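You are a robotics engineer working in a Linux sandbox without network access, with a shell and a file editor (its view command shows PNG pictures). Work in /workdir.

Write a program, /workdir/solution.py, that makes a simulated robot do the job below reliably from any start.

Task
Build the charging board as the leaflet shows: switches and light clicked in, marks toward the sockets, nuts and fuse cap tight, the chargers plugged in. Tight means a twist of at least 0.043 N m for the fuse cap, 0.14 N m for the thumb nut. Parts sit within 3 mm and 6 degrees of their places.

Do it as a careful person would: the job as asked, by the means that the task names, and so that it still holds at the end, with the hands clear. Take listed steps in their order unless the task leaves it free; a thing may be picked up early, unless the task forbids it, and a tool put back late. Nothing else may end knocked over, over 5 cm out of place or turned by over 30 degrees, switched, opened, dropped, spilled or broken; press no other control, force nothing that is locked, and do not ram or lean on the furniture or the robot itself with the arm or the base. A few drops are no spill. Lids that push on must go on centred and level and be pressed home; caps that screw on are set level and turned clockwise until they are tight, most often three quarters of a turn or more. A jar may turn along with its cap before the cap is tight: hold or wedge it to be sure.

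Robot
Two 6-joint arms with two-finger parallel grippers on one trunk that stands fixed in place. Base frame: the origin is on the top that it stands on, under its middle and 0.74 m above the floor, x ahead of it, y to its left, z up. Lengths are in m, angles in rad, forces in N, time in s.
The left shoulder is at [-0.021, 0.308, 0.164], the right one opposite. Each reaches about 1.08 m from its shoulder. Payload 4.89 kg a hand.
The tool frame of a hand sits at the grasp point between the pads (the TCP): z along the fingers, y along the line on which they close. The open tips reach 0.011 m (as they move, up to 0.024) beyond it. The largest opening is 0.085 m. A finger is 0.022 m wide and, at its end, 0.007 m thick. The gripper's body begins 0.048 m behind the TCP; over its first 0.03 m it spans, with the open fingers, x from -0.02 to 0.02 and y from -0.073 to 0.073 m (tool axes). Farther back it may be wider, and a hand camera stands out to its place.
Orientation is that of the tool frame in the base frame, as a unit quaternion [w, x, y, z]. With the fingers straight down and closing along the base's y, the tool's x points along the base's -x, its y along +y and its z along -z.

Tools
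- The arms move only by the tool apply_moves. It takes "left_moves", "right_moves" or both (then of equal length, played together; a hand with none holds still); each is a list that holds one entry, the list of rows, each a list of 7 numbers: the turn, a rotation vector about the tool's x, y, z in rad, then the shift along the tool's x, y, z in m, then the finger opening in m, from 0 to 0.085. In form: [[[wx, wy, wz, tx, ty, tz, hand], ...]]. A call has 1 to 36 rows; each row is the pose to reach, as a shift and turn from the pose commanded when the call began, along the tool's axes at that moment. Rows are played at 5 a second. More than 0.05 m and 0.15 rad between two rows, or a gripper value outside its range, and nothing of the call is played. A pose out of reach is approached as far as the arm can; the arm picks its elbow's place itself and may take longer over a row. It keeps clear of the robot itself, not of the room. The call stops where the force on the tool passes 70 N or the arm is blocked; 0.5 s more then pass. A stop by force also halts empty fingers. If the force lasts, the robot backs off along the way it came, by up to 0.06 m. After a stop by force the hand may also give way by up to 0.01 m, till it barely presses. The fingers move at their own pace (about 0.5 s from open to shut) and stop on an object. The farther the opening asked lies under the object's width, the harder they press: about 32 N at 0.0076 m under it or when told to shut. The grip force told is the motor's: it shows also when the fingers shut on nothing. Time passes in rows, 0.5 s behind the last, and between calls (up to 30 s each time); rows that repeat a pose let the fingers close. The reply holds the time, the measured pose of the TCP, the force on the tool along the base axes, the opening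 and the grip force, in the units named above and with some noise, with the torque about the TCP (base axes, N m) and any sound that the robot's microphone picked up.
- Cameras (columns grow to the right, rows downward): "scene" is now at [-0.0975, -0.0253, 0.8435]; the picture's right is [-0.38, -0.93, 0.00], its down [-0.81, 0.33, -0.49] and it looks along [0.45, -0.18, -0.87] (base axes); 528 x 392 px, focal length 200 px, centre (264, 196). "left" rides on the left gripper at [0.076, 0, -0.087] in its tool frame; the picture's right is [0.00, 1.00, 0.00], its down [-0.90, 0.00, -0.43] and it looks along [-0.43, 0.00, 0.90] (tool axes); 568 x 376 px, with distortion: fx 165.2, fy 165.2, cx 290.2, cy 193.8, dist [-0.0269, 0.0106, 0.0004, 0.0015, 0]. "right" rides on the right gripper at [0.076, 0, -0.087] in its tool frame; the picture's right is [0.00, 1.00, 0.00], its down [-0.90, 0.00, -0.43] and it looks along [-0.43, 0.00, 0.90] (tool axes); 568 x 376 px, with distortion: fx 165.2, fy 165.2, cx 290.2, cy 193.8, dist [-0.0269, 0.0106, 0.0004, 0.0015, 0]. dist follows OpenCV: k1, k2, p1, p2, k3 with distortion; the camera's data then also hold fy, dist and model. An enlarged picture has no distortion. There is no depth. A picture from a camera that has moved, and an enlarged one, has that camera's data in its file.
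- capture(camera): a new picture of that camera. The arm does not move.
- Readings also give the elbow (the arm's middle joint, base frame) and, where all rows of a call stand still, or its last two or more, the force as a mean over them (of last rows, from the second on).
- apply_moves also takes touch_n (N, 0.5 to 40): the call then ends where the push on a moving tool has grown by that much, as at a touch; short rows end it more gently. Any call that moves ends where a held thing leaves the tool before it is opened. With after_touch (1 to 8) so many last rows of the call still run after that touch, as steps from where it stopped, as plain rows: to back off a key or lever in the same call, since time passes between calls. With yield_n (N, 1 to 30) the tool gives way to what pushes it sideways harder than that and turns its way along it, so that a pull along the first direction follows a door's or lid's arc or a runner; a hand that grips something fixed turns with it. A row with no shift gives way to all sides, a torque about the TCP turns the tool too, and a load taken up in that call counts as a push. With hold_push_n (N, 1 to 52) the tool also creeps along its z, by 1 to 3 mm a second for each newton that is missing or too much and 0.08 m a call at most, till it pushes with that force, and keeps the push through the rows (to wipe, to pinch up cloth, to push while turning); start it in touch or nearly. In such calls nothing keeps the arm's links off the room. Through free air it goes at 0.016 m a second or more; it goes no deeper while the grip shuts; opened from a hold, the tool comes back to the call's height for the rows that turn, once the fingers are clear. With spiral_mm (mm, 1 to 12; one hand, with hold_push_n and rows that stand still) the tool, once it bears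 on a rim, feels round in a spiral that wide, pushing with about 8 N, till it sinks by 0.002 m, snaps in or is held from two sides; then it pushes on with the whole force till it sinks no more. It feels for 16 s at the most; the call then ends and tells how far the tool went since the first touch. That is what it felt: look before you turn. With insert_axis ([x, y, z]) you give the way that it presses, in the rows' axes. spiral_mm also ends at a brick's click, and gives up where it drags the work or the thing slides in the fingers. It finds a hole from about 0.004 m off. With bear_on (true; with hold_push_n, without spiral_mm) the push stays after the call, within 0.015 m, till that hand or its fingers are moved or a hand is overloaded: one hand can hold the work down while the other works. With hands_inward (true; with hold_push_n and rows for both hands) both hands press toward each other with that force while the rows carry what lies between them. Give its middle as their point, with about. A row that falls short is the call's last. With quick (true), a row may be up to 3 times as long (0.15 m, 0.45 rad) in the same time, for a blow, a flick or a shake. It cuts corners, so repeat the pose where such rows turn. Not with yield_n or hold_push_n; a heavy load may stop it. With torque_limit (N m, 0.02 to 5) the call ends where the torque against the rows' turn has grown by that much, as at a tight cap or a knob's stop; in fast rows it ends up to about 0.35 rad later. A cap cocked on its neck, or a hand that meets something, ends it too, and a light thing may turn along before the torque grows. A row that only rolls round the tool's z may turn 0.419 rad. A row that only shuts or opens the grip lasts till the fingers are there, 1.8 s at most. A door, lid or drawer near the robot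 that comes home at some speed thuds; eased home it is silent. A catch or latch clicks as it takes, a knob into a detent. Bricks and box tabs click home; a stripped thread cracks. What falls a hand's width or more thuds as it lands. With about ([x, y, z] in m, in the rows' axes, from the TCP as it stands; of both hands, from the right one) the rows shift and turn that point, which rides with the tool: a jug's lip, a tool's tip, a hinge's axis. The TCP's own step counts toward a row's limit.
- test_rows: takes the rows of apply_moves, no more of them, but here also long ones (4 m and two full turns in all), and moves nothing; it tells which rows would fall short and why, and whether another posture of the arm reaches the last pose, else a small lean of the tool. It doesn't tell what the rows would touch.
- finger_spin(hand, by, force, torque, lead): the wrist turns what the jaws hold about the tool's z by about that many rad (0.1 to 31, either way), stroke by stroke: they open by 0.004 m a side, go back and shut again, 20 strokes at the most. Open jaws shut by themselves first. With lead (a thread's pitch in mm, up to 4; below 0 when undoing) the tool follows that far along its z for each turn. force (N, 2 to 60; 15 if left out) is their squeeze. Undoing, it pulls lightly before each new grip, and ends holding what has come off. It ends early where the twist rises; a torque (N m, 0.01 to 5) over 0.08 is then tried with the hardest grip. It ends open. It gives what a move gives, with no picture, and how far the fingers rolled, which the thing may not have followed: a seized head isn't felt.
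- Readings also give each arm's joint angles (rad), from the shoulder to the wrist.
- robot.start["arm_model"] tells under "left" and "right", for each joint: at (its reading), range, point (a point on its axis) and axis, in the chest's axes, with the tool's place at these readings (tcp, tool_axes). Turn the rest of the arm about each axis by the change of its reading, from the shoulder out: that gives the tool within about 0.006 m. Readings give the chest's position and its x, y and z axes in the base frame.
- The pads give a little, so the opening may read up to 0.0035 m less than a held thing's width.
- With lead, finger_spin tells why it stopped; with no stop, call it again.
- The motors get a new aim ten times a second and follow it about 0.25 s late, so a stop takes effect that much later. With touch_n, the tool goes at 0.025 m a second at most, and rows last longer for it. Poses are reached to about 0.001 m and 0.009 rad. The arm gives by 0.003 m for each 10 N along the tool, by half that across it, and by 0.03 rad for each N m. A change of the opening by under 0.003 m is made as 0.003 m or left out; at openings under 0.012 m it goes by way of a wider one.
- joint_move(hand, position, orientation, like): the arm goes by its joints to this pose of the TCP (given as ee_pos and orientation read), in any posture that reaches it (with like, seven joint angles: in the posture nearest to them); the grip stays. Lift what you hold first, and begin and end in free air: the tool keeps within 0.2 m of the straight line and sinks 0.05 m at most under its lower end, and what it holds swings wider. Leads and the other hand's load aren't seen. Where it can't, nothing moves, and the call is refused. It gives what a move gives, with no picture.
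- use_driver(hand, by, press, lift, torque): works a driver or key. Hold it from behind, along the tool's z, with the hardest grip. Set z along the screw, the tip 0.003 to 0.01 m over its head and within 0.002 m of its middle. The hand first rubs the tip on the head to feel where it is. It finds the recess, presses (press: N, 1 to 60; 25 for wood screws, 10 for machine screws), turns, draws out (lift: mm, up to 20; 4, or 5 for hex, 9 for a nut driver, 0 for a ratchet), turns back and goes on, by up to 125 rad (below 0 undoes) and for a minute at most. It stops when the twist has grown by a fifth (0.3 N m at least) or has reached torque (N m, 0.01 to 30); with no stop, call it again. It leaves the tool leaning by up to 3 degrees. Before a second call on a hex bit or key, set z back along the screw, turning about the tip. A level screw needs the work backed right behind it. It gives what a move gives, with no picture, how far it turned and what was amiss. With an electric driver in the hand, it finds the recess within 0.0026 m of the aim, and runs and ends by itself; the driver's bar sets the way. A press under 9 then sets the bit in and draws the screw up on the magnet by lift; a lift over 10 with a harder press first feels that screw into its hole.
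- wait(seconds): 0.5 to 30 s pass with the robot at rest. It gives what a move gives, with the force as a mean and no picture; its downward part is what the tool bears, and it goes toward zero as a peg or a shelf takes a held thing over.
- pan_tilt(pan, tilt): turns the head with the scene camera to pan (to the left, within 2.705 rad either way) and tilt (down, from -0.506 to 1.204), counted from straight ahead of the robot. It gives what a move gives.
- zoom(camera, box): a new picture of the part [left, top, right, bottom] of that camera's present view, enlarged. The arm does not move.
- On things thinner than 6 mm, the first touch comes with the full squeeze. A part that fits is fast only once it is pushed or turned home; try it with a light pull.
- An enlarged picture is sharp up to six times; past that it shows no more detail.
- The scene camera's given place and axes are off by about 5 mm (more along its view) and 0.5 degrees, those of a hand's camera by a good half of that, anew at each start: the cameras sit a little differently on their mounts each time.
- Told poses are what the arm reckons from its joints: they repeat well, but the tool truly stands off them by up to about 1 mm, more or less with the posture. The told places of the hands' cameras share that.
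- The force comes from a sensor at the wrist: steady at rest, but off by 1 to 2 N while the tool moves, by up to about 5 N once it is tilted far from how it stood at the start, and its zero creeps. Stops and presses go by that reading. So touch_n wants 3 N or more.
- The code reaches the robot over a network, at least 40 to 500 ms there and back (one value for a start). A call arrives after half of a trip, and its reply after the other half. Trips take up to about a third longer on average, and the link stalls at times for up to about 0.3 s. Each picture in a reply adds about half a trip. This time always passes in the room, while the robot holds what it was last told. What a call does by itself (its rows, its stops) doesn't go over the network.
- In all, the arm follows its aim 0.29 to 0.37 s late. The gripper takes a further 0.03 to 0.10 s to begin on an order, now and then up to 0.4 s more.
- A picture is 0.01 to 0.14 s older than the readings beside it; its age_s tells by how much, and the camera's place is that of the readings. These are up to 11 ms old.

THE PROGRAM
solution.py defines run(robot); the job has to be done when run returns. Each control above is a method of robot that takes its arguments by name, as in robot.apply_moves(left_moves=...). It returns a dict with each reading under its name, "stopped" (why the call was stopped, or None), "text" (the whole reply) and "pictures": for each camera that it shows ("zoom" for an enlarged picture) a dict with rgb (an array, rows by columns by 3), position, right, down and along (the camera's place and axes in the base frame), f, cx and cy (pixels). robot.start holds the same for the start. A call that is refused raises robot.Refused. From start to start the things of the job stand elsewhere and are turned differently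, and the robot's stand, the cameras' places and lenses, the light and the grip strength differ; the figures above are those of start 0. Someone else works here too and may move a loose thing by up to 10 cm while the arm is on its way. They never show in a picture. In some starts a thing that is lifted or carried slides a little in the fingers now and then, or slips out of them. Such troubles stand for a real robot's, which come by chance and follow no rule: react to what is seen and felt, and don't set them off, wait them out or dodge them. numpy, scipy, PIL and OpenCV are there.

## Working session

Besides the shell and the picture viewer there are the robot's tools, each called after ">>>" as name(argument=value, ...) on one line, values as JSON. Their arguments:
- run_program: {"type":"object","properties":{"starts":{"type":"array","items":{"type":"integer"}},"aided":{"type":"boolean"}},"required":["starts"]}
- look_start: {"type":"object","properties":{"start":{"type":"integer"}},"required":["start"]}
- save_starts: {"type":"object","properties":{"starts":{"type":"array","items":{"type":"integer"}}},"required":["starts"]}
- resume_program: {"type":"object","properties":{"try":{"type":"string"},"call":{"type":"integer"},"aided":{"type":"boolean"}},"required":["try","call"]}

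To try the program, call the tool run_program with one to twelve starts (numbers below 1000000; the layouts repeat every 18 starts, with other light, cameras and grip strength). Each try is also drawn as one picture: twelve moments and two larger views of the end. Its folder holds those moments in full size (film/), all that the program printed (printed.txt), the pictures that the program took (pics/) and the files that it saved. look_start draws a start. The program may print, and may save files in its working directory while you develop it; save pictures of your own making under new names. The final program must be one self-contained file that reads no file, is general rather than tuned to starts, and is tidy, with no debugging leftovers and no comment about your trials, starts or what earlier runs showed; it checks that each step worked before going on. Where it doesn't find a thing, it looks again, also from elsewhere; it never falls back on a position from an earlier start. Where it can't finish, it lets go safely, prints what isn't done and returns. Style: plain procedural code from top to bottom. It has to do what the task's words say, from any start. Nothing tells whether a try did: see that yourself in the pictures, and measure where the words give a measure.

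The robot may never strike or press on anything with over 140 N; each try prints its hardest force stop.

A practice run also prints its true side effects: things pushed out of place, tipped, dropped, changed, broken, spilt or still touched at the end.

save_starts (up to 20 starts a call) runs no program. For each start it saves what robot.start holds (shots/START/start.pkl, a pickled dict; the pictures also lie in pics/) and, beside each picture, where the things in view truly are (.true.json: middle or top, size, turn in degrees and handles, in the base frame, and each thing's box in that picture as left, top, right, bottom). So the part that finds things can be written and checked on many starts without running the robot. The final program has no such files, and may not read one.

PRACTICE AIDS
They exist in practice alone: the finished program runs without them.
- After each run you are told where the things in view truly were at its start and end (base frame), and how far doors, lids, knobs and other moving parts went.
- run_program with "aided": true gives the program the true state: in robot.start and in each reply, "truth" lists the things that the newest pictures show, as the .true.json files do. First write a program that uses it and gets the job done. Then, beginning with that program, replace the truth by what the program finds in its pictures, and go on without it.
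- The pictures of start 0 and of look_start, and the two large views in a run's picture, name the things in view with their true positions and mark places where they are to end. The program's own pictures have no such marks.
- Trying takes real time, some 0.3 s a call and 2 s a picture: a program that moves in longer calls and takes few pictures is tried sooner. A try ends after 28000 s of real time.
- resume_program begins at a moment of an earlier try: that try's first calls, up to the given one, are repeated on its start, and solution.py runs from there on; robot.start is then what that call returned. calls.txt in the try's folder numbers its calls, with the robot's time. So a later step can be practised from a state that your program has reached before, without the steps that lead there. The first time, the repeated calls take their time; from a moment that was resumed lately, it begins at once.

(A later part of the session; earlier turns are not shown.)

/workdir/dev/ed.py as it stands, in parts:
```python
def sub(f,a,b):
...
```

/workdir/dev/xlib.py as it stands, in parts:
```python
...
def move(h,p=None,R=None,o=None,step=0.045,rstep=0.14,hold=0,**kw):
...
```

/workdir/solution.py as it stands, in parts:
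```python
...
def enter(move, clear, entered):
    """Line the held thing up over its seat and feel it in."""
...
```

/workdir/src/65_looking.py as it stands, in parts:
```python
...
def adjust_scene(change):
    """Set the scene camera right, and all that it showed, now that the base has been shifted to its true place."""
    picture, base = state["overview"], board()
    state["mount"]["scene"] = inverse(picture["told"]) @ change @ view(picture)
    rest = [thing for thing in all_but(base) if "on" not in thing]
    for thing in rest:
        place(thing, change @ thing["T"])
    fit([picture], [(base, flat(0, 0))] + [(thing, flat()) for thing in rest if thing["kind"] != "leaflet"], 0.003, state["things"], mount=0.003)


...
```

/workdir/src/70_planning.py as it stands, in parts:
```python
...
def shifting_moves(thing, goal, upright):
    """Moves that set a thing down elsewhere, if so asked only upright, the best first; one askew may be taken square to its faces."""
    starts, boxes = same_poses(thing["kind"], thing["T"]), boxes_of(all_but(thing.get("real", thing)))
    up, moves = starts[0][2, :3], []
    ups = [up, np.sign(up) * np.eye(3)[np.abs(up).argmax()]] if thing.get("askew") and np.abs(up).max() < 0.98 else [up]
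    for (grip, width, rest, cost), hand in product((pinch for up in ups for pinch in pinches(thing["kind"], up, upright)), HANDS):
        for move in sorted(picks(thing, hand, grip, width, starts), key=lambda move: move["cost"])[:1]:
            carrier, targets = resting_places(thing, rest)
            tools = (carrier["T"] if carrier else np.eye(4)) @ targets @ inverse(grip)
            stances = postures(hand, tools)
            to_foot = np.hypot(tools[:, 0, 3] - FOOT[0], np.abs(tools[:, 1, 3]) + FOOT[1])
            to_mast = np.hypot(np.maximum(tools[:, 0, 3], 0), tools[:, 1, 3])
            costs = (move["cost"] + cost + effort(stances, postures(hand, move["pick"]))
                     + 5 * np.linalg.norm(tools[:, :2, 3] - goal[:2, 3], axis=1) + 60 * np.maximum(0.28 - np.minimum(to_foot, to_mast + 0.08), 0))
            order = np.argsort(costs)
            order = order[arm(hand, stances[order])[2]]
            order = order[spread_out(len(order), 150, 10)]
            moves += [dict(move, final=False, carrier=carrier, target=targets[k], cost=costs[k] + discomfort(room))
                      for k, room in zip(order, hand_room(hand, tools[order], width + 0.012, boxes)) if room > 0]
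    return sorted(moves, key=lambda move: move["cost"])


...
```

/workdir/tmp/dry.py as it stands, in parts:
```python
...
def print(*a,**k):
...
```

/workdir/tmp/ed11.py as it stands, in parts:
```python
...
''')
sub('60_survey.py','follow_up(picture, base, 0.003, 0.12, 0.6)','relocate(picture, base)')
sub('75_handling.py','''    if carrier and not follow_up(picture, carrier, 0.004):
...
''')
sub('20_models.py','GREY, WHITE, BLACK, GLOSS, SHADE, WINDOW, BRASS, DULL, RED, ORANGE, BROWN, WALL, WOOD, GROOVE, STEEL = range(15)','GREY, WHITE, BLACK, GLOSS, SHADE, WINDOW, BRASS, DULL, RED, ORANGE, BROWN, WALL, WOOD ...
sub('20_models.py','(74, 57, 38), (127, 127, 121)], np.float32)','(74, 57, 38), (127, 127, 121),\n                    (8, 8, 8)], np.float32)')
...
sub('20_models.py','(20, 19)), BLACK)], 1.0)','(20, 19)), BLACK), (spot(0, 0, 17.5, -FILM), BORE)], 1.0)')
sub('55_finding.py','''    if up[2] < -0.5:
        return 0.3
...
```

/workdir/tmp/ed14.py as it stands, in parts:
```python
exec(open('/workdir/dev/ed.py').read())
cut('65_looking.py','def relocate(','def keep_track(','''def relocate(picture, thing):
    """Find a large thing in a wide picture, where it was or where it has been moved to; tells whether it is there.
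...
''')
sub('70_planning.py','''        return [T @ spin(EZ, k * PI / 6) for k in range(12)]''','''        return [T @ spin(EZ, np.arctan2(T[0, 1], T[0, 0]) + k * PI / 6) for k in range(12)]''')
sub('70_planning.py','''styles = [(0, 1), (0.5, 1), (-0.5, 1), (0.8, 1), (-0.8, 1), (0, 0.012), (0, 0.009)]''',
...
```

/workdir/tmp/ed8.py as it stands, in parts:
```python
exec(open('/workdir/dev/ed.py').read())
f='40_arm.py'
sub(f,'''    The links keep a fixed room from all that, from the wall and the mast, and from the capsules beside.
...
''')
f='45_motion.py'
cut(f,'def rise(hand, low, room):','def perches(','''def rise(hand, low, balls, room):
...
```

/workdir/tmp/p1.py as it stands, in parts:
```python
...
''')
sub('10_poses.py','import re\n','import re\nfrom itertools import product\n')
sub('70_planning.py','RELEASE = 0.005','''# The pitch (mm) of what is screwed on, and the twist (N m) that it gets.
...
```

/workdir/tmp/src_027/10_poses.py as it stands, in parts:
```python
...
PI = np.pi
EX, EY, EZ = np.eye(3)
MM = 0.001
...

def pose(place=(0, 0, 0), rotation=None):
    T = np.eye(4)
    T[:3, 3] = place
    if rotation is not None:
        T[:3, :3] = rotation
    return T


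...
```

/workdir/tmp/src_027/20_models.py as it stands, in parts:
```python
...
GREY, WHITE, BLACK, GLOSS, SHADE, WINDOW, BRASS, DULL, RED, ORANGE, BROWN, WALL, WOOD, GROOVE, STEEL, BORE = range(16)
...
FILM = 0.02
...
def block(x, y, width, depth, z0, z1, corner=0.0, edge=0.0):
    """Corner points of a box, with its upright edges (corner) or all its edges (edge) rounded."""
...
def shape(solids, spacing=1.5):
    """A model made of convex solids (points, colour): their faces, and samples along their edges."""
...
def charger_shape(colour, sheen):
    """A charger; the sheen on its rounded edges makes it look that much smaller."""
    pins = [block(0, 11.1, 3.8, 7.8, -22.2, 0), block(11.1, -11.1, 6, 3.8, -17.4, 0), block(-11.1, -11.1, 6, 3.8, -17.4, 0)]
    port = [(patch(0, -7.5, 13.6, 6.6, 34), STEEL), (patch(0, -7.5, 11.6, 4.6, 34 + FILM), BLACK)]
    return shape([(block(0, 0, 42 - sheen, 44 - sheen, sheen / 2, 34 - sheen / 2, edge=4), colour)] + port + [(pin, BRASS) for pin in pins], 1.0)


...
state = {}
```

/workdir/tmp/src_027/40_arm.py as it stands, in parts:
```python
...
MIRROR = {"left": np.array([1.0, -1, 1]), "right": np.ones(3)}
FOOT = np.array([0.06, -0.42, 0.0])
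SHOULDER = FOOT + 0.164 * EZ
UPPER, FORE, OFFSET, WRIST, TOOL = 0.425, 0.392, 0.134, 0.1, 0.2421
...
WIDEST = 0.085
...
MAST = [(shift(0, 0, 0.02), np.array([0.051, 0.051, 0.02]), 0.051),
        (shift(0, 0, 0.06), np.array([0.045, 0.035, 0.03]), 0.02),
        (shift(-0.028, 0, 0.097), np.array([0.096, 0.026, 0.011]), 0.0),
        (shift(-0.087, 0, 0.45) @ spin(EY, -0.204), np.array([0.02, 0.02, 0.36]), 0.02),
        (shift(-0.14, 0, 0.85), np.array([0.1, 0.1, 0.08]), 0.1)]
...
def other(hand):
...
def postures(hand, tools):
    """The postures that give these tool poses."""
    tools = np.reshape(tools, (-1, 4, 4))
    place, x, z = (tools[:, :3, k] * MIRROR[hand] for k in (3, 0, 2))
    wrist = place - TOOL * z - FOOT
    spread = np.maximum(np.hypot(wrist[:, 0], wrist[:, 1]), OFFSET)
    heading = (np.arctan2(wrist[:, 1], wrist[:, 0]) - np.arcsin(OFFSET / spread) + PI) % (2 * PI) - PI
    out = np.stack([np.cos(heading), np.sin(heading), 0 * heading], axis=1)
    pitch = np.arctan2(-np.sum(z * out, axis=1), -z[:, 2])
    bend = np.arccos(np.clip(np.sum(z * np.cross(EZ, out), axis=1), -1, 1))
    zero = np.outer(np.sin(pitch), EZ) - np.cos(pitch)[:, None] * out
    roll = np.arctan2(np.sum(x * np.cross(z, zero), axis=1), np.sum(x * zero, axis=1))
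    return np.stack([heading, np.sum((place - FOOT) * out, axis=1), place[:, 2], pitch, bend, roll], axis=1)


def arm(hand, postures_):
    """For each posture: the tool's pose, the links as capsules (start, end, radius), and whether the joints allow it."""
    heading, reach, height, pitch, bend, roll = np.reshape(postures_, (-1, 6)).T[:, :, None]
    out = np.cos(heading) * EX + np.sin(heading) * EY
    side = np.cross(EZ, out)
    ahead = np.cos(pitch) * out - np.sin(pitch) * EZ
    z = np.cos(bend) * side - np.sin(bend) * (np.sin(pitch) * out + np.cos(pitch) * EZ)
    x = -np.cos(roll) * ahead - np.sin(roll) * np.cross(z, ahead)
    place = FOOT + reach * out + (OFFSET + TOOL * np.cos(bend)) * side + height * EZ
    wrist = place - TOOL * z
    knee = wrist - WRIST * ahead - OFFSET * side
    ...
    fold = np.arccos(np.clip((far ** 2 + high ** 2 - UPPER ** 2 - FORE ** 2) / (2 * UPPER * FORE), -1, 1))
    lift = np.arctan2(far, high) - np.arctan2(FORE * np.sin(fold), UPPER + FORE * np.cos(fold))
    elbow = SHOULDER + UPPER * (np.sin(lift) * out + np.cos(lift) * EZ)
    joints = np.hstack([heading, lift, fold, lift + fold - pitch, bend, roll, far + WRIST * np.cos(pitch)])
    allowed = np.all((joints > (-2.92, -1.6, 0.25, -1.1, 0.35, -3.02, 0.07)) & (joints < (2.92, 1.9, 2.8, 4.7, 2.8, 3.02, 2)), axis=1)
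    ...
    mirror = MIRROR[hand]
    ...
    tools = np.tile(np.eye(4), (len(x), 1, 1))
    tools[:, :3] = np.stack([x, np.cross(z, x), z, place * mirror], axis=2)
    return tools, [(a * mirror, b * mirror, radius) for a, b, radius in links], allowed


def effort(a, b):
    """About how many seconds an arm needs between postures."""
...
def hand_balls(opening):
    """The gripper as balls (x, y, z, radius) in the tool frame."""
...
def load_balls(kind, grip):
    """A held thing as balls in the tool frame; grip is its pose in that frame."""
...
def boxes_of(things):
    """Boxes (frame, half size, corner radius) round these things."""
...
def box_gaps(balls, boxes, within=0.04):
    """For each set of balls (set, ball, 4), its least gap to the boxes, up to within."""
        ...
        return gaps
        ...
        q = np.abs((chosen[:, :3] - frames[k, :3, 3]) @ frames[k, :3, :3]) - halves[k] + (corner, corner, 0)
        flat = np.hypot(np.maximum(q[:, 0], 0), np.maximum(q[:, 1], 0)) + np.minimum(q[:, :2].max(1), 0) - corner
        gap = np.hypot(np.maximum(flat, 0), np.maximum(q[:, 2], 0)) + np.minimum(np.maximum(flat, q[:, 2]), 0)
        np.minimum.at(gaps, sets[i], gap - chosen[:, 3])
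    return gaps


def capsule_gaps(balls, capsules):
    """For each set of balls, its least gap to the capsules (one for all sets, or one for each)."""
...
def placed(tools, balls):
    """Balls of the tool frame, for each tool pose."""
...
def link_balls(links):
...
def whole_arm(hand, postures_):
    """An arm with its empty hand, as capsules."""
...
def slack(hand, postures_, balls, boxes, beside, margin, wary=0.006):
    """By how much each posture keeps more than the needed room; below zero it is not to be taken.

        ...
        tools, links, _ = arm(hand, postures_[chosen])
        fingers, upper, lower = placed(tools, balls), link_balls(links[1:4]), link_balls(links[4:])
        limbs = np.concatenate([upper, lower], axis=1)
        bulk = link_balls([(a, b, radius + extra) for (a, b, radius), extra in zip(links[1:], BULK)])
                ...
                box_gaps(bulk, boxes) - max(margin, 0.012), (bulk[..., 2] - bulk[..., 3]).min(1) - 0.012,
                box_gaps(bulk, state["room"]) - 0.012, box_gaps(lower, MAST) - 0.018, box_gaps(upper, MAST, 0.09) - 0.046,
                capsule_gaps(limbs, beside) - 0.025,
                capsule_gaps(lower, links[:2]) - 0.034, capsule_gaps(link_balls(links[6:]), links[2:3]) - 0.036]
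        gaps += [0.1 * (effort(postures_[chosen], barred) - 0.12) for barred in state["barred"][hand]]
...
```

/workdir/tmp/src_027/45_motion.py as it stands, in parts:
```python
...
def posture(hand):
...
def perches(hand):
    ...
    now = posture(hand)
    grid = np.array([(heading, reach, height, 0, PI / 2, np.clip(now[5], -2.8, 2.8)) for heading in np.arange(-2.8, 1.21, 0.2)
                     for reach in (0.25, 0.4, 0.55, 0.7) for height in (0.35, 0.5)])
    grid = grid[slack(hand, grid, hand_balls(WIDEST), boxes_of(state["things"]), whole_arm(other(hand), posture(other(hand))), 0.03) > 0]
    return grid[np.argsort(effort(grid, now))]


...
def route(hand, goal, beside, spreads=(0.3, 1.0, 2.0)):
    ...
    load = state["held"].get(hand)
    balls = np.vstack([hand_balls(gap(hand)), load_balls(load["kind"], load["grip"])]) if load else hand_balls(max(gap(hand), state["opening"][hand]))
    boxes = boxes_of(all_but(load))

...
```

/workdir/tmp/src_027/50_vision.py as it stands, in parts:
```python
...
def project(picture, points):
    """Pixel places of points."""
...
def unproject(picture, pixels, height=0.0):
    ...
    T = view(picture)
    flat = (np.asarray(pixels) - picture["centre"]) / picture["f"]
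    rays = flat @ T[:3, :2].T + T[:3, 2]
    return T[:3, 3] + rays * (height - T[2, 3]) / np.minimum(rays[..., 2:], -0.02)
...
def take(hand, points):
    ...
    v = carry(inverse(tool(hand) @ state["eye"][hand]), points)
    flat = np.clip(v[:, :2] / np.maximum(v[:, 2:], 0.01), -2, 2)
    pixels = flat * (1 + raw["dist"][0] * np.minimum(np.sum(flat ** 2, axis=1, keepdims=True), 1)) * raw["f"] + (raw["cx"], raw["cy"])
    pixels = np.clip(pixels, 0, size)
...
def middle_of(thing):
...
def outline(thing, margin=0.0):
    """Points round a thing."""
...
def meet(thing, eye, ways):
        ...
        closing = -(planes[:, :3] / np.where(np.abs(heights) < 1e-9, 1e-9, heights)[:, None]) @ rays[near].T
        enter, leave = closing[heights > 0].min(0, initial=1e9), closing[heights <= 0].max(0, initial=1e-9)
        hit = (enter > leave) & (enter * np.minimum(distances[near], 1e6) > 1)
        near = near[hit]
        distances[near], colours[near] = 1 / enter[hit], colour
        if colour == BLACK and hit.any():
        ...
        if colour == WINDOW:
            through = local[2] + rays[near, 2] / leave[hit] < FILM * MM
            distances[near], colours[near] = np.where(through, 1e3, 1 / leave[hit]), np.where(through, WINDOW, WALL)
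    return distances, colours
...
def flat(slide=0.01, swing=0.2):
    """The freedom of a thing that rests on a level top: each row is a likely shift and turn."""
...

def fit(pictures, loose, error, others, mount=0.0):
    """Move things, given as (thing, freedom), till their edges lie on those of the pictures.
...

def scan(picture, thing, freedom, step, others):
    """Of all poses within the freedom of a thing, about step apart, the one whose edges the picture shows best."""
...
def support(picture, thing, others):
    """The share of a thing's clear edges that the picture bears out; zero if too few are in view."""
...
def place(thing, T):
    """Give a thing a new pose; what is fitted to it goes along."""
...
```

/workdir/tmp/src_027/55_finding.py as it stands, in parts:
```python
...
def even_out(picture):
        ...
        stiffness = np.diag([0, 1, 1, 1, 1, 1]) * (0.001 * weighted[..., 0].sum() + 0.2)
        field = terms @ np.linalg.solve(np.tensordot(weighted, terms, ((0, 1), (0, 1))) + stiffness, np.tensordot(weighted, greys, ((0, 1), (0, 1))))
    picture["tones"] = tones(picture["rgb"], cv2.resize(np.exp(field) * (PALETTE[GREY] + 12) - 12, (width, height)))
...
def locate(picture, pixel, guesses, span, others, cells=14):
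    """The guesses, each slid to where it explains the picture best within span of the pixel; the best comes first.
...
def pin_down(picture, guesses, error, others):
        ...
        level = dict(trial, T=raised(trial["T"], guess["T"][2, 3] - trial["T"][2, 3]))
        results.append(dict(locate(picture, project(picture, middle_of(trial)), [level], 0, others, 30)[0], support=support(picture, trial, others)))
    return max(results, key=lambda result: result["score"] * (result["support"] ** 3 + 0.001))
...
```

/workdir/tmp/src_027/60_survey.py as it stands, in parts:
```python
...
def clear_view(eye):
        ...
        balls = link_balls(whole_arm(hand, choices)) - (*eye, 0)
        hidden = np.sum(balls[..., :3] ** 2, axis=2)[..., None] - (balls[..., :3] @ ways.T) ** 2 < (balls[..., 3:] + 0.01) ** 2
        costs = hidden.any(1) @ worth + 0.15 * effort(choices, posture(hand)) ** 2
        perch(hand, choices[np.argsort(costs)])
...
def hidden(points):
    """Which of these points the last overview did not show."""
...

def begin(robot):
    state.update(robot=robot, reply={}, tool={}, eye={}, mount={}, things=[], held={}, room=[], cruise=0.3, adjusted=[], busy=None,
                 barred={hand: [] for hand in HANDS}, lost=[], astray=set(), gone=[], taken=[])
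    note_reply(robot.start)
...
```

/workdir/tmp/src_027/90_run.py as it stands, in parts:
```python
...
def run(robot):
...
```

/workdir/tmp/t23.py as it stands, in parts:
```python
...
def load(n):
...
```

```bash
cd /workdir; cat src/75_handling.py src/80_fitting.py src/90_run.py
```

```text
# ---------------------------------------------------------------- taking and setting down

NUDGE = 0.055


def look_at(thing, move):
    """Bring a hand over a thing, for this move if there is one, and see how the thing lies; gives the hand, if it got there."""
    hand, goal = (move["hand"], move["pick"]) if move else best_view(middle_of(thing), 0.13)
    if hand not in state["adjusted"]:
        adjust_camera(hand)
    state["opening"][hand] = max(move["opening"], 0.045) if move else WIDEST
    if not get_over(hand, goal, 0.03 if move else 0):
        return None
    picture = inspect(hand, thing.get("on", thing))
    if not picture or ("on" in thing and support(picture, thing, state["things"]) < 0.5):
        missed = thing if picture else thing.get("on", thing)
        state["gone"].append(missed)
        lose(missed)
        find_missing(wide_view(hand), 6)
        raise RuntimeError(f"the {thing['kind']} is not where it was seen")
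    return hand


def nudge(thing):
    """Push a thing that no grip reaches toward free room, with shut fingers."""
    middle, others, body = middle_of(thing), boxes_of(all_but(thing)), load_balls(thing["kind"], thing["T"])
    pushes = []
    for way, hand in product(drum(0, 0, (2000, 0))[::2], HANDS):
        gaps = box_gaps(np.array([body + (*way * k, 0) for k in np.linspace(0, NUDGE, 5)]), others + MAST, 0.08)
        if gaps[1:].min() > min(gaps[0] - 0.0005, 0.004) and inside_table(middle + NUDGE * way) > 0.06:
            behind = middle * (1, 1, 0) + way * (((outline(thing) - middle) @ way).min() - 0.022) + (outline(thing)[:, 2].min() + 0.009) * EZ
            starts = pointing(behind, tip_reach(0), (0, 0.45))
            room = hand_room(hand, starts, 0, boxes_of(state["things"]), 0.0)
            for T, room_ in zip(starts[room > 0], room[room > 0]):
                stroke = line(T, pose(way * (NUDGE + 0.012)) @ T)
                stances = postures(hand, stroke)
                room_ = min(room_, slack(hand, stances, hand_balls(0), others, stump(other(hand)), FINGER_ROOM).min())
                if room_ > 0:
                    cost = 3 * discomfort(room_) + 0.3 * effort(stances[0], posture(hand)) - 200 * gaps[-1] + 20 * T[2, 2]
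                    pushes.append((cost + 10 * (hand not in state["adjusted"]), hand, T, stroke, way))
    if not pushes:
        raise RuntimeError(f"no grip is free on the {thing['kind']}")
    _, hand, start, stroke, way = min(pushes, key=lambda push: push[0])
    state["opening"][hand] = 0.0
    if get_over(hand, start):
        if lower(hand, start) < 0.003:
            play(hand, stroke, touch_n=8.0)
            place(thing, pose(way * max((tool(hand) - start)[:3, 3] @ way - 0.012, 0)) @ thing["T"])
            play(hand, line(tool(hand), pose(-0.006 * way) @ tool(hand)))
        lift(hand, 0.04)


def get_ready(thing, move, seat):
    """Bring a hand right over a thing, with a fresh look at it; gives the move for which it is then ready."""
    for looks in range(10):
        before = thing["T"]
        hand = look_at(thing, move)
        steady = looks > 1 and hand and move and apart(*(same_poses(thing["kind"], T)[0] for T in (before, thing["T"])))[1] < 0.1
        move = (steady and renewed(move, thing)) or plan(thing, seat)
        if hand and (not move or looks == 6):
            nudge(thing)
            move = plan(thing, seat)
        elif move and move["hand"] == hand:
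            distance, angle = apart(tool(hand), raised(move["pick"], tool(hand)[2, 3] - move["pick"][2, 3]))
            if distance < 0.02 and angle < 0.3:
                if accepted(hand, descent(hand, move["pick"])):
                    return move
                move = plan(thing, seat)
    raise RuntimeError(f"no hand gets at the {thing['kind']}")


def take_up(thing, move):
    """Grip the thing under the hand; onto one that lies askew, the fingers go the last bit along their own length."""
    hand, pick = move["hand"], move["pick"]
    outside = pick @ shift(0, 0, -0.015 if thing.get("askew") else 0)
    play(hand, descent(hand, outside) + [pick], move["opening"], touch_n=5.0)
    if tool(hand)[2, 3] - pick[2, 3] > 0.003:
        lift(hand, 0.04)
        raise RuntimeError(f"something is in the way at the {thing['kind']}")
    set_fingers(hand, 0)
    if not -0.004 < gap(hand) - move["width"] < 0.002:
        set_fingers(hand, move["opening"])
        lift(hand, 0.04)
        raise RuntimeError(f"the fingers missed the {thing['kind']}")
    grip = move["grip"].copy()
    grip[::2, 3] = (inverse(tool(hand)) @ pick @ grip)[::2, 3]
    if thing.pop("on", None):
        state["gone"].append(dict(thing))
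    thing.update(grip=grip, T=tool(hand) @ grip, move=move)
    state["held"][hand] = thing
    freedom = in_hand(hand, 0.003, 0.1) if thing.get("askew") else in_hand(hand, 0.0001, 0.004)
    fit([take(hand, outline(thing, 0.015))], [(thing, freedom)], 0.002, all_but(thing))


def still_held(hand):
    return gap(hand) > 0.6 * state["held"][hand]["move"]["width"]


def let_go(hand, play_):
    """Open the fingers by so much and draw them up off the thing."""
    thing = state["held"].pop(hand)
    set_fingers(hand, max(thing["move"]["width"], gap(hand)) + play_)
    play(hand, line(tool(hand), raised(tool(hand), 0.045)))


def in_hand(hand, slide, swing):
    """The freedom of a held thing, which may have slid and swung between the pads; the fuse shows too little of that."""
    freedom = np.diag([max(slide, 0.002), 0.001, slide, 0.003, swing, 0.005]) @ np.kron(np.eye(2), tool(hand)[:3, :3].T)
    return freedom[1:2] if state["held"][hand]["kind"] == "fuse" else freedom


def sight(hand, move):
    """Look at the held thing and at what it goes onto, and note how both truly lie; tells whether the first sits as it should."""
    thing, carrier = state["held"][hand], move["carrier"]
    picture = take(hand, np.vstack([outline(thing, 0.015), outline(dict(thing, T=end_pose(move)), 0.035)]))
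    if not still_held(hand):
        raise RuntimeError(f"the {thing['kind']} has slipped out")
    before, others = thing["T"], all_but(thing)
    fit([picture], [(thing, in_hand(hand, 0.0001, 0.004))], 0.002, others)
    unslid, borne_out = thing["T"], support(picture, thing, others)
    if thing["kind"] != "fuse" and (apart(before, unslid)[0] > 0.001 or borne_out < 0.6):
        place(thing, before)
        place(thing, scan(picture, thing, in_hand(hand, 0.012, 0.35)[::2], 0.001, others))
        fit([picture], [(thing, in_hand(hand, 0.003, 0.1))], 0.002, others)
        if support(picture, thing, others) < borne_out + 0.05:
            place(thing, unslid)
    if carrier and not keep_track(hand, picture, carrier):
        if carrier is not board():
            lose(carrier)
        raise RuntimeError(f"the {carrier['kind']} is not where it was seen")
    return support(picture, thing, others) > 0.6 and apart(thing["grip"], move["grip"])[1] < 0.17


def aim(move):
    """The tool's pose with which the held thing is where it is to end."""
    return end_pose(move) @ inverse(state["held"][move["hand"]]["grip"])


def set_down(move):
    """Carry the held thing to its resting place and leave it there; if it has swung in the fingers, it may touch early."""
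    hand = move["hand"]
    travel(hand, aim(move))
    early = 0.014 if sight(hand, move) else 0.045
    goal = raised(aim(move), -0.002)
    if lower(hand, goal, 3.0) > 0.005 and ("blocked" in state["reply"]["text"] or lower(hand, goal, 3.0) > early):
        state["taken"].append(end_pose(move)[:3, 3])
        raise RuntimeError("the resting place is taken")
    thing = state["held"][hand]
    let_go(hand, 0.012)
    place(thing, end_pose(move))
    thing["askew"] = False


def put_back(hand):
    """Leave what a hand holds where it was taken from, or else on what lies under it."""
    thing = state["held"][hand]
    spot_ = thing["move"]["pick"]
    try:
        if still_held(hand):
            travel(hand, spot_)
    except RuntimeError:
        spot_ = raised(tool(hand), -tool(hand)[2, 3])
    if still_held(hand):
        lower(hand, raised(spot_, -0.002), 3.0)
    if not still_held(hand):
        thing["fell"] = True
        lose(thing)
    let_go(hand, 0.012)


# ---------------------------------------------------------------- fitting parts to the board

# For each part: how high over its seat it is clear of the board (mm), how high it stands once it has entered (mm),
# and the push (N) that takes it home.
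FITS = {"socket": (18, 0, 8), "main switch": (18, 13.5, 25), "small switch": (18, 13.5, 25), "pilot light": (18, 13, 22),
        "cover": (11, 0, 0), "thumb nut": (10, 5.8, 4), "fuse": (9, 0, 0), "fuse cap": (13, 4.5, 4),
        **dict.fromkeys(CHARGERS, (22, 12.5, 30))}
CLICKING = ("main switch", "small switch", "pilot light") + CHARGERS
# The fingers have no room at the seats of these, which slide the last bit by themselves.
SLIDES = {"cover": 0.007, "fuse": 0.008}


def height_left(move):
    """How far the held thing stands above its seat."""
    return tool(move["hand"])[2, 3] - aim(move)[2, 3]


def press(move, force, **options):
    """Push the held thing straight down, and note if it clicks."""
    hand = move["hand"]
    play(hand, [tool(hand)] * 10, hold_push_n=force, insert_axis=(-tool(hand)[2, :3]).tolist(), **options)
    move["clicked"] = "snap" in state["reply"]["text"] or move.get("clicked", False)


def enter(move, clear, entered):
    """Line the held thing up over its seat and feel it in."""
    hand = move["hand"]
    travel(hand, raised(aim(move), clear + 0.01))
    sight(hand, move)
    for spiral in (3, 4, 5):
        lower(hand, raised(aim(move), clear + 0.003))
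        sight(hand, move)
        if apart(state["held"][hand]["grip"], move["grip"])[1] > 0.17:
            raise RuntimeError("it has swung in the fingers")
        lower(hand, raised(aim(move), -0.003), 4.0)
        if entered + 0.002 < height_left(move) < clear + 0.003:
            press(move, 8, spiral_mm=spiral)
        if height_left(move) < entered + 0.002 and still_held(hand):
            return
        play(hand, line(tool(hand), raised(tool(hand), max(clear + 0.004 - height_left(move), 0.004))))
    raise RuntimeError("it does not go in")


def tighten(move, entered, pitch, lead, torque):
    """Screw the held thing down, the fingers centred on its thread; tells whether it came tight at the thread's end."""
    hand, home = move["hand"], end_pose(move) @ inverse(move["grip"])
    for _ in range(6):
        upright = turn(np.cross(EZ, tool(hand)[:3, 2])) @ tool(hand)[:3, :3]
        centred = pose(home[:3, 3] + max(entered - lead * MM * move.get("turns", 0), 0) * EZ, upright)
        distance, angle = apart(tool(hand), centred)
        if distance > 0.001 or angle > 0.025:
            set_fingers(hand, move["width"] + 0.01)
            play(hand, [centred] * 2)
        reply = call("finger_spin", hand=hand, by=12.0, force=20.0, torque=torque, lead=lead)
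        state["opening"][hand] = gap(hand)
        move["turns"] = move.get("turns", 0) + float(re.search(r"rolled: (-?[\d.]+)", reply["text"])[1]) / (2 * PI)
        if reply["stopped"]:
            return "rose to the torque" in reply["text"] and move["turns"] * pitch * MM > 0.6 * entered
    return False


def standing_proud(hand, thing, seat):
    """Look at a part on the board: how far its highest point is over its place, or None if it is not seen there."""
    base = board()
    play(hand, line(tool(hand), raised(tool(hand), 0.01)) * 3, 0.06)
    place(thing, base["T"] @ seat)
    picture = take(hand, outline(thing, 0.03))
    follow_up(picture, base, 0.002)
    place(thing, base["T"] @ seat)
    trial = dict(thing, T=scan(picture, thing, np.array([[0, 0, 0.016, 0, 0, 0]]), 0.0005, all_but(thing)))
    tilt = min(0.01, 0.0004 / MODELS[thing["kind"]]["radius"])
    fit([picture], [(trial, np.diag([0.0003, 0.0003, 0.005, tilt, tilt, tilt]))], 0.002, all_but(thing))
    if support(picture, trial, all_but(thing)) < 0.5:
        return None
    return (outline(trial) - outline(thing))[:, 2].max()


def grip_again(thing, move, height):
    """Take hold of a part that stands this high over its seat."""
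    hand = move["hand"]
    state["opening"][hand] = move["width"] + RELEASE
    lower(hand, raised(end_pose(move) @ inverse(move["grip"]), height))
    set_fingers(hand, 0)
    thing["grip"], state["held"][hand] = move["grip"], thing


def fit_in(move):
    """Bring the held thing to its seat and push or screw it home; tells whether it is felt, heard or seen to be there."""
    hand = move["hand"]
    thing = state["held"][hand]
    kind = thing["kind"]
    clear, entered, force = np.array(FITS[kind]) * (MM, MM, 1)
    enter(move, clear, entered)
    felt = False
    for harder in (1, 1.3, 1.6):
        if force:
            press(move, force * harder)
        left = max(height_left(move), 0)
        felt |= tighten(move, entered, *THREADS[kind]) if kind in THREADS else move["clicked"] if kind in CLICKING else left < 0.002
        let_go(hand, RELEASE)
        proud = standing_proud(hand, thing, raised(move["target"], -SLIDES.get(kind, 0)))
        seen = proud is not None and proud < 0.0018 + 0.018 * MODELS[kind]["radius"]
        if felt and (seen or proud is None) or not force or harder == 1.6:
            break
        grip_again(thing, move, left if proud is None else max(proud, 0))
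    thing["on"] = board()
    return felt or (seen and kind not in THREADS)


# ---------------------------------------------------------------- the job

# The leaflet's steps: each part and where the hand leaves it on the base (mm).
STEPS = [("socket", (x, 33, 18)) for x in COLUMNS] + [("main switch", (-112, -37, 18))]
STEPS += [("small switch", (x, -37, 18)) for x in COLUMNS] + [("pilot light", (-157, -45, 18)), ("cover", (0, 0, 43))]
STEPS += [("thumb nut", (x, y, 44)) for x, y in STUDS] + [("fuse", (*HOLDER, 40)), ("fuse cap", (*HOLDER, 45))]
STEPS += [(kind, (x, 33, 48)) for kind, x in zip(CHARGERS + CHARGERS[::-1], COLUMNS)]


def attempt(action, *arguments):
    """What the action gives; or None if it runs into trouble, and the hands are then emptied."""
    try:
        return action(*arguments)
    except (RuntimeError, state["robot"].Refused) as trouble:
        print(f"  trouble: {trouble}")
        for hand in list(state["held"]):
            put_back(hand)
        return None


def choose(kind, seat):
    """The loose thing of this kind to take next, and its first move if one is free; one that lies on the board goes first."""
    things = [thing for thing in loose(kind) if outline(thing)[:, 2].min() > 0.012] or loose(kind)
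    things.sort(key=lambda thing: thing.get("tries", 0) + np.linalg.norm(thing["T"][:3, 3] - board()["T"][:3, 3]))
    for thing in things:
        move = plan(thing, seat)
        if move:
            return thing, move
    return things[0], None


def bring_home(kind, seat):
    """Find such a part, turn it upright if need be, and fit it; tells whether it is in its seat."""
    if kind in CHARGERS:
        search("rack")
    if not search(kind):
        return False
    thing, move = choose(kind, seat)
    thing["tries"] = thing.get("tries", 0) + 1
    for _ in range(4):
        move = get_ready(thing, move, seat)
        take_up(thing, move)
        if move["final"]:
            return fit_in(move)
        set_down(move)
        move = plan(thing, seat)
    raise RuntimeError(f"the {kind} does not come upright")


def do_step(kind, seat):
    """Fit one part, looking over the table anew if that keeps going wrong; tells whether it worked."""
    print(f"{kind} at {seat[:2]} mm")
    for tries in range(10):
        if tries % 3 == 0:
            state["barred"] = {hand: [] for hand in HANDS}
        if tries % 3 == 2:
            attempt(survey)
        outcome = attempt(bring_home, kind, shift(*MM * np.array(seat)))
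        if outcome is not None:
            return outcome
    return False


def run(robot):
    begin(robot)
    left = list(STEPS)
    if search("base"):
        while left and do_step(*left[0]):
            left.pop(0)
    for hand in HANDS:
        attempt(back_off, hand)
    print("not done: " + ", ".join(kind for kind, _ in left) if left else "the board is built")
```

```bash
cd /workdir; cp -r src tmp/src_pre_tidy; cp solution.py tmp/final_pre_tidy.py; cat > tmp/tidy.py <<'EOF'
exec(open('/workdir/dev/ed.py').read())
sub('10_poses.py', '''def pose(place=(0, 0, 0), rotation=None):
    T = np.eye(4)
    T[:3, 3] = place''', '''def pose(origin=(0, 0, 0), rotation=None):
    T = np.eye(4)
    T[:3, 3] = origin''')
sub('20_models.py', '''    return shape([(block(0, 0, 42 - sheen, 44 - sheen, sheen / 2, 34 - sheen / 2, edge=4), colour)] + port + [(pin, BRASS) for pin in pins], 1.0)''',
'''    body = block(0, 0, 42 - sheen, 44 - sheen, sheen / 2, 34 - sheen / 2, edge=4)
    return shape([(body, colour)] + port + [(pin, BRASS) for pin in pins], 1.0)''')
sub('40_arm.py', '''    place, x, z = (tools[:, :3, k] * MIRROR[hand] for k in (3, 0, 2))
    wrist = place - TOOL * z - FOOT''', '''    tcp, x, z = (tools[:, :3, k] * MIRROR[hand] for k in (3, 0, 2))
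    wrist = tcp - TOOL * z - FOOT''')
sub('40_arm.py', '''np.sum((place - FOOT) * out, axis=1), place[:, 2], pitch''', '''np.sum((tcp - FOOT) * out, axis=1), tcp[:, 2], pitch''')
sub('40_arm.py', '''    place = FOOT + reach * out + (OFFSET + TOOL * np.cos(bend)) * side + height * EZ
    wrist = place - TOOL * z''', '''    tcp = FOOT + reach * out + (OFFSET + TOOL * np.cos(bend)) * side + height * EZ
    wrist = tcp - TOOL * z''')
sub('40_arm.py', '''    lift = np.arctan2(far, high) - np.arctan2(FORE * np.sin(fold), UPPER + FORE * np.cos(fold))
    elbow = SHOULDER + UPPER * (np.sin(lift) * out + np.cos(lift) * EZ)
    joints = np.hstack([heading, lift, fold, lift + fold - pitch,''', '''    lean = np.arctan2(far, high) - np.arctan2(FORE * np.sin(fold), UPPER + FORE * np.cos(fold))
    elbow = SHOULDER + UPPER * (np.sin(lean) * out + np.cos(lean) * EZ)
    joints = np.hstack([heading, lean, fold, lean + fold - pitch,''')
sub('40_arm.py', '''z, place * mirror], axis=2)''', '''z, tcp * mirror], axis=2)''')
sub('40_arm.py', '''        flat = np.hypot(np.maximum(q[:, 0], 0), np.maximum(q[:, 1], 0)) + np.minimum(q[:, :2].max(1), 0) - corner
        gap = np.hypot(np.maximum(flat, 0), np.maximum(q[:, 2], 0)) + np.minimum(np.maximum(flat, q[:, 2]), 0)
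        np.minimum.at(gaps, sets[i], gap - chosen[:, 3])''', '''        aside = np.hypot(np.maximum(q[:, 0], 0), np.maximum(q[:, 1], 0)) + np.minimum(q[:, :2].max(1), 0) - corner
        distance = np.hypot(np.maximum(aside, 0), np.maximum(q[:, 2], 0)) + np.minimum(np.maximum(aside, q[:, 2]), 0)
        np.minimum.at(gaps, sets[i], distance - chosen[:, 3])''')
sub('40_arm.py', '''        fingers, upper, lower = placed(tools, balls), link_balls(links[1:4]), link_balls(links[4:])
        limbs = np.concatenate([upper, lower], axis=1)''', '''        fingers, upper, fore = placed(tools, balls), link_balls(links[1:4]), link_balls(links[4:])
        limbs = np.concatenate([upper, fore], axis=1)''')
sub('40_arm.py', '''box_gaps(lower, MAST)''', '''box_gaps(fore, MAST)''')
sub('40_arm.py', '''capsule_gaps(lower, links[:2])''', '''capsule_gaps(fore, links[:2])''')
sub('45_motion.py', '''    grid = np.array([(heading, reach, height, 0, PI / 2, np.clip(now[5], -2.8, 2.8)) for heading in np.arange(-2.8, 1.21, 0.2)
                     for reach in (0.25, 0.4, 0.55, 0.7) for height in (0.35, 0.5)])
    grid = grid[slack(hand, grid, hand_balls(WIDEST), boxes_of(state["things"]), whole_arm(other(hand), posture(other(hand))), 0.03) > 0]
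    return grid[np.argsort(effort(grid, now))]''', '''    choices = np.array([(heading, reach, height, 0, PI / 2, np.clip(now[5], -2.8, 2.8)) for heading in np.arange(-2.8, 1.21, 0.2)
                        for reach in (0.25, 0.4, 0.55, 0.7) for height in (0.35, 0.5)])
    beside = whole_arm(other(hand), posture(other(hand)))
    choices = choices[slack(hand, choices, hand_balls(WIDEST), boxes_of(state["things"]), beside, 0.03) > 0]
    return choices[np.argsort(effort(choices, now))]''')
sub('45_motion.py', '''    balls = np.vstack([hand_balls(gap(hand)), load_balls(load["kind"], load["grip"])]) if load else hand_balls(max(gap(hand), state["opening"][hand]))
''', '''    if load:
        balls = np.vstack([hand_balls(gap(hand)), load_balls(load["kind"], load["grip"])])
    else:
        balls = hand_balls(max(gap(hand), state["opening"][hand]))
''')
sub('50_vision.py', '''    flat = (np.asarray(pixels) - picture["centre"]) / picture["f"]
    rays = flat @ T[:3, :2].T + T[:3, 2]''', '''    slopes = (np.asarray(pixels) - picture["centre"]) / picture["f"]
    rays = slopes @ T[:3, :2].T + T[:3, 2]''')
sub('50_vision.py', '''    flat = np.clip(v[:, :2] / np.maximum(v[:, 2:], 0.01), -2, 2)
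    pixels = flat * (1 + raw["dist"][0] * np.minimum(np.sum(flat ** 2, axis=1, keepdims=True), 1))''', '''    slopes = np.clip(v[:, :2] / np.maximum(v[:, 2:], 0.01), -2, 2)
    pixels = slopes * (1 + raw["dist"][0] * np.minimum(np.sum(slopes ** 2, axis=1, keepdims=True), 1))''')
sub('50_vision.py', '''        enter, leave = closing[heights > 0].min(0, initial=1e9), closing[heights <= 0].max(0, initial=1e-9)
        hit = (enter > leave) & (enter * np.minimum(distances[near], 1e6) > 1)
        near = near[hit]
        distances[near], colours[near] = 1 / enter[hit], colour''', '''        front, back = closing[heights > 0].min(0, initial=1e9), closing[heights <= 0].max(0, initial=1e-9)
        hit = (front > back) & (front * np.minimum(distances[near], 1e6) > 1)
        near = near[hit]
        distances[near], colours[near] = 1 / front[hit], colour''')
sub('50_vision.py', '''rays[near, 2] / leave[hit] < FILM * MM
            distances[near], colours[near] = np.where(through, 1e3, 1 / leave[hit])''', '''rays[near, 2] / back[hit] < FILM * MM
            distances[near], colours[near] = np.where(through, 1e3, 1 / back[hit])''')
s = open('/workdir/src/50_vision.py').read()
a, b = s.index('def fit(pictures, loose'), s.index('def scan(')
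import re
s = s[:a] + re.sub(r'\bloose\b', 'movable', s[a:b]).replace('turn_', 'sweep') + s[b:]
open('/workdir/src/50_vision.py', 'w').write(s)
sub('55_finding.py', '''        field = terms @ np.linalg.solve(np.tensordot(weighted, terms, ((0, 1), (0, 1))) + stiffness, np.tensordot(weighted, greys, ((0, 1), (0, 1))))''',
'''        normal, pull = (np.tensordot(weighted, values, ((0, 1), (0, 1))) for values in (terms, greys))
        field = terms @ np.linalg.solve(normal + stiffness, pull)''')
sub('55_finding.py', '''        results.append(dict(locate(picture, project(picture, middle_of(trial)), [level], 0, others, 30)[0], support=support(picture, trial, others)))''',
'''        scored = locate(picture, project(picture, middle_of(trial)), [level], 0, others, 30)[0]
        results.append(dict(scored, support=support(picture, trial, others)))''')
sub('60_survey.py', '''        hidden = np.sum(balls[..., :3] ** 2''', '''        shaded = np.sum(balls[..., :3] ** 2''')
sub('60_survey.py', '''        costs = hidden.any(1)''', '''        costs = shaded.any(1)''')
sub('60_survey.py', '''def begin(robot):
''', '''def begin(robot):
    """Note how the arms and cameras stand, and where the table is."""
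''')
sub('65_looking.py', '''    fit([picture], [(base, flat(0, 0))] + [(thing, flat()) for thing in rest if thing["kind"] != "leaflet"], 0.003, state["things"], mount=0.003)''',
'''    movable = [(base, flat(0, 0))] + [(thing, flat()) for thing in rest if thing["kind"] != "leaflet"]
    fit([picture], movable, 0.003, state["things"], mount=0.003)''')
sub('70_planning.py', '''            costs = (move["cost"] + cost + effort(stances, postures(hand, move["pick"]))
                     + 5 * np.linalg.norm(tools[:, :2, 3] - goal[:2, 3], axis=1) + 60 * np.maximum(0.28 - np.minimum(to_foot, to_mast + 0.08), 0))''',
'''            cramped = np.maximum(0.28 - np.minimum(to_foot, to_mast + 0.08), 0)
            costs = (move["cost"] + cost + effort(stances, postures(hand, move["pick"]))
                     + 5 * np.linalg.norm(tools[:, :2, 3] - goal[:2, 3], axis=1) + 60 * cramped)''')
sub('75_handling.py', '''            behind = middle * (1, 1, 0) + way * (((outline(thing) - middle) @ way).min() - 0.022) + (outline(thing)[:, 2].min() + 0.009) * EZ''',
'''            rear, bottom = ((outline(thing) - middle) @ way).min(), outline(thing)[:, 2].min()
            behind = middle * (1, 1, 0) + way * (rear - 0.022) + (bottom + 0.009) * EZ''')
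sub('90_run.py', '''def run(robot):
''', '''def run(robot):
    """Work through the leaflet's steps, draw the arms back, and tell what is left undone."""
''')
EOF
python tmp/tidy.py && ./build.sh && awk 'length>140{print FILENAME": "FNR": "length}' src/*.py; diff tmp/final_pre_tidy.py solution.py | grep -c '^>' ; python -m pyflakes solution.py 2>&1 | head; grep -n "turn_vector\|sweep" src/50_vision.py
```

```text
2256 solution.py
61
python3.13: No module named pyflakes
213:    for sweep in range(9):
215:        if sweep % 3 == 0:
222:                reach = np.ceil(np.clip(1.5 * error * scale * 0.65 ** sweep, 2, 40))
```

```bash
cd /workdir; cat > tmp/names.py <<'EOF'
import ast, builtins, symtable, sys
src=open('/workdir/solution.py').read()
top=symtable.symtable(src,'s','exec')
glob={s.get_name() for s in top.get_symbols() if s.is_assigned() or s.is_imported() or s.is_namespace()}
funcs={n.name for n in ast.parse(src).body if isinstance(n,ast.FunctionDef)}
def walk(t,path):
    for s in t.get_symbols():
        if t is not top and s.is_local() and s.get_name() in funcs: print('shadow',path,s.get_name())
        if s.is_global() and s.get_name() not in glob and not hasattr(builtins,s.get_name()): print('UNDEFINED',path,s.get_name())
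    for c in t.get_children(): walk(c,path+'/'+c.get_name())
walk(top,'')
# function-name globals used within each function before/after: compare to the previous build
def used(src):
    top=symtable.symtable(src,'s','exec'); out={}
    def w(t,acc):
        acc|={s.get_name() for s in t.get_symbols() if s.is_global()}
        for c in t.get_children(): w(c,acc)
        return acc
    for c in top.get_children(): out.setdefault(c.get_name(),set()).update(w(c,set()))
    return out
A,B=used(open('/workdir/tmp/final_pre_tidy.py').read()),used(src)
for k in B:
    if A.get(k)!=B[k]: print(k, B[k]^A.get(k,set()))
EOF
python tmp/names.py; echo checked; cat tmp/dry.py | head -40
```

```text
checked
exec(open('/workdir/dev/off.py').read())
import os
cv2.setNumThreads(1)
V=os.environ.get('V')
class Fake:
    class Refused(Exception): pass
    def __init__(s): s.T=dict(state['tool']); s.o=dict(state['opening']); s.w=0; s.rows=0
    def reply(s):
        r={'text':'snap','stopped':None}
        for h in HANDS:
            x,y,z,w=Rotation.from_matrix(s.T[h][:3,:3]).as_quat(); r.update({h+'_ee_pos':s.T[h][:3,3],h+'_orientation':[w,x,y,z],h+'_opening':s.o[h]})
        return r
    def apply_moves(s,**k):
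        for h in HANDS:
            if h+'_moves' in k:
                row=np.array(k[h+'_moves'][0][-1]); s.T[h]=s.T[h]@pose(row[3:6],turn(row[:3])); s.o[h]=row[6] or s.w; s.rows+=len(k[h+'_moves'][0])+3
        return s.reply()
    def test_rows(s,**k): return s.reply()
    def finger_spin(s,**k): return dict(s.reply(),stopped='x',text='rose to the torque fingers rolled: 40.0')
inspect=lambda h,t:True
sight=lambda h,m:True
take=lambda *a:None
fit=lambda *a,**k:None
def standing_proud(h,t,seat): place(t,board()['T']@seat); return 0
support=lambda *a:1
survey=lambda:None
_print=print
def print(*a,**k):
    if ' at (' not in str(a[0]): _print(*a,**k)
def adjust_camera(h): state['adjusted'].append(h)
def search(kind): return bool(loose(kind))
_plan=plan
def plan(thing,seat):
    t=time.process_time(); key=(id(thing),thing['T'].tobytes(),seat.tobytes(),len(state['barred']['left']),len(state['barred']['right']),thing.get('tries'))
    if key not in memo:
        m=memo[key]=_plan(thing,seat); dt=time.process_time()-t; T['plan']+=dt
        if V or not m or dt>8: print('   plan',thing['kind'],middle_of(thing).round(3),'%.1fs'%dt,m and (m["hand"], "FINAL" if m["final"] else end_pose(m)[:3, 3].round(3).tolist(), "tilt %.0f" % np.degrees(np.arccos(-m["pick"][2, 2].clip(-1, 1))), "up then %.0f" % end_pose(m)[2, 2], "w %.0f o %.0f cost %.1f" % (m["width"] * 1e3, m["opening"] * 1e3, m["cost"])),flush=True)
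    m=memo[key]
    if m: state['robot'].w=m['width']
    return m
```

```bash
cd /workdir; cp solution.py tmp/final_029.py; cp -r src tmp/src_029; md5sum solution.py; grep -nE "truth|open\(|DEV|debug" solution.py | head
```

```text
fa48160ac6bc63c66aa4e48f028dfc39  solution.py
```

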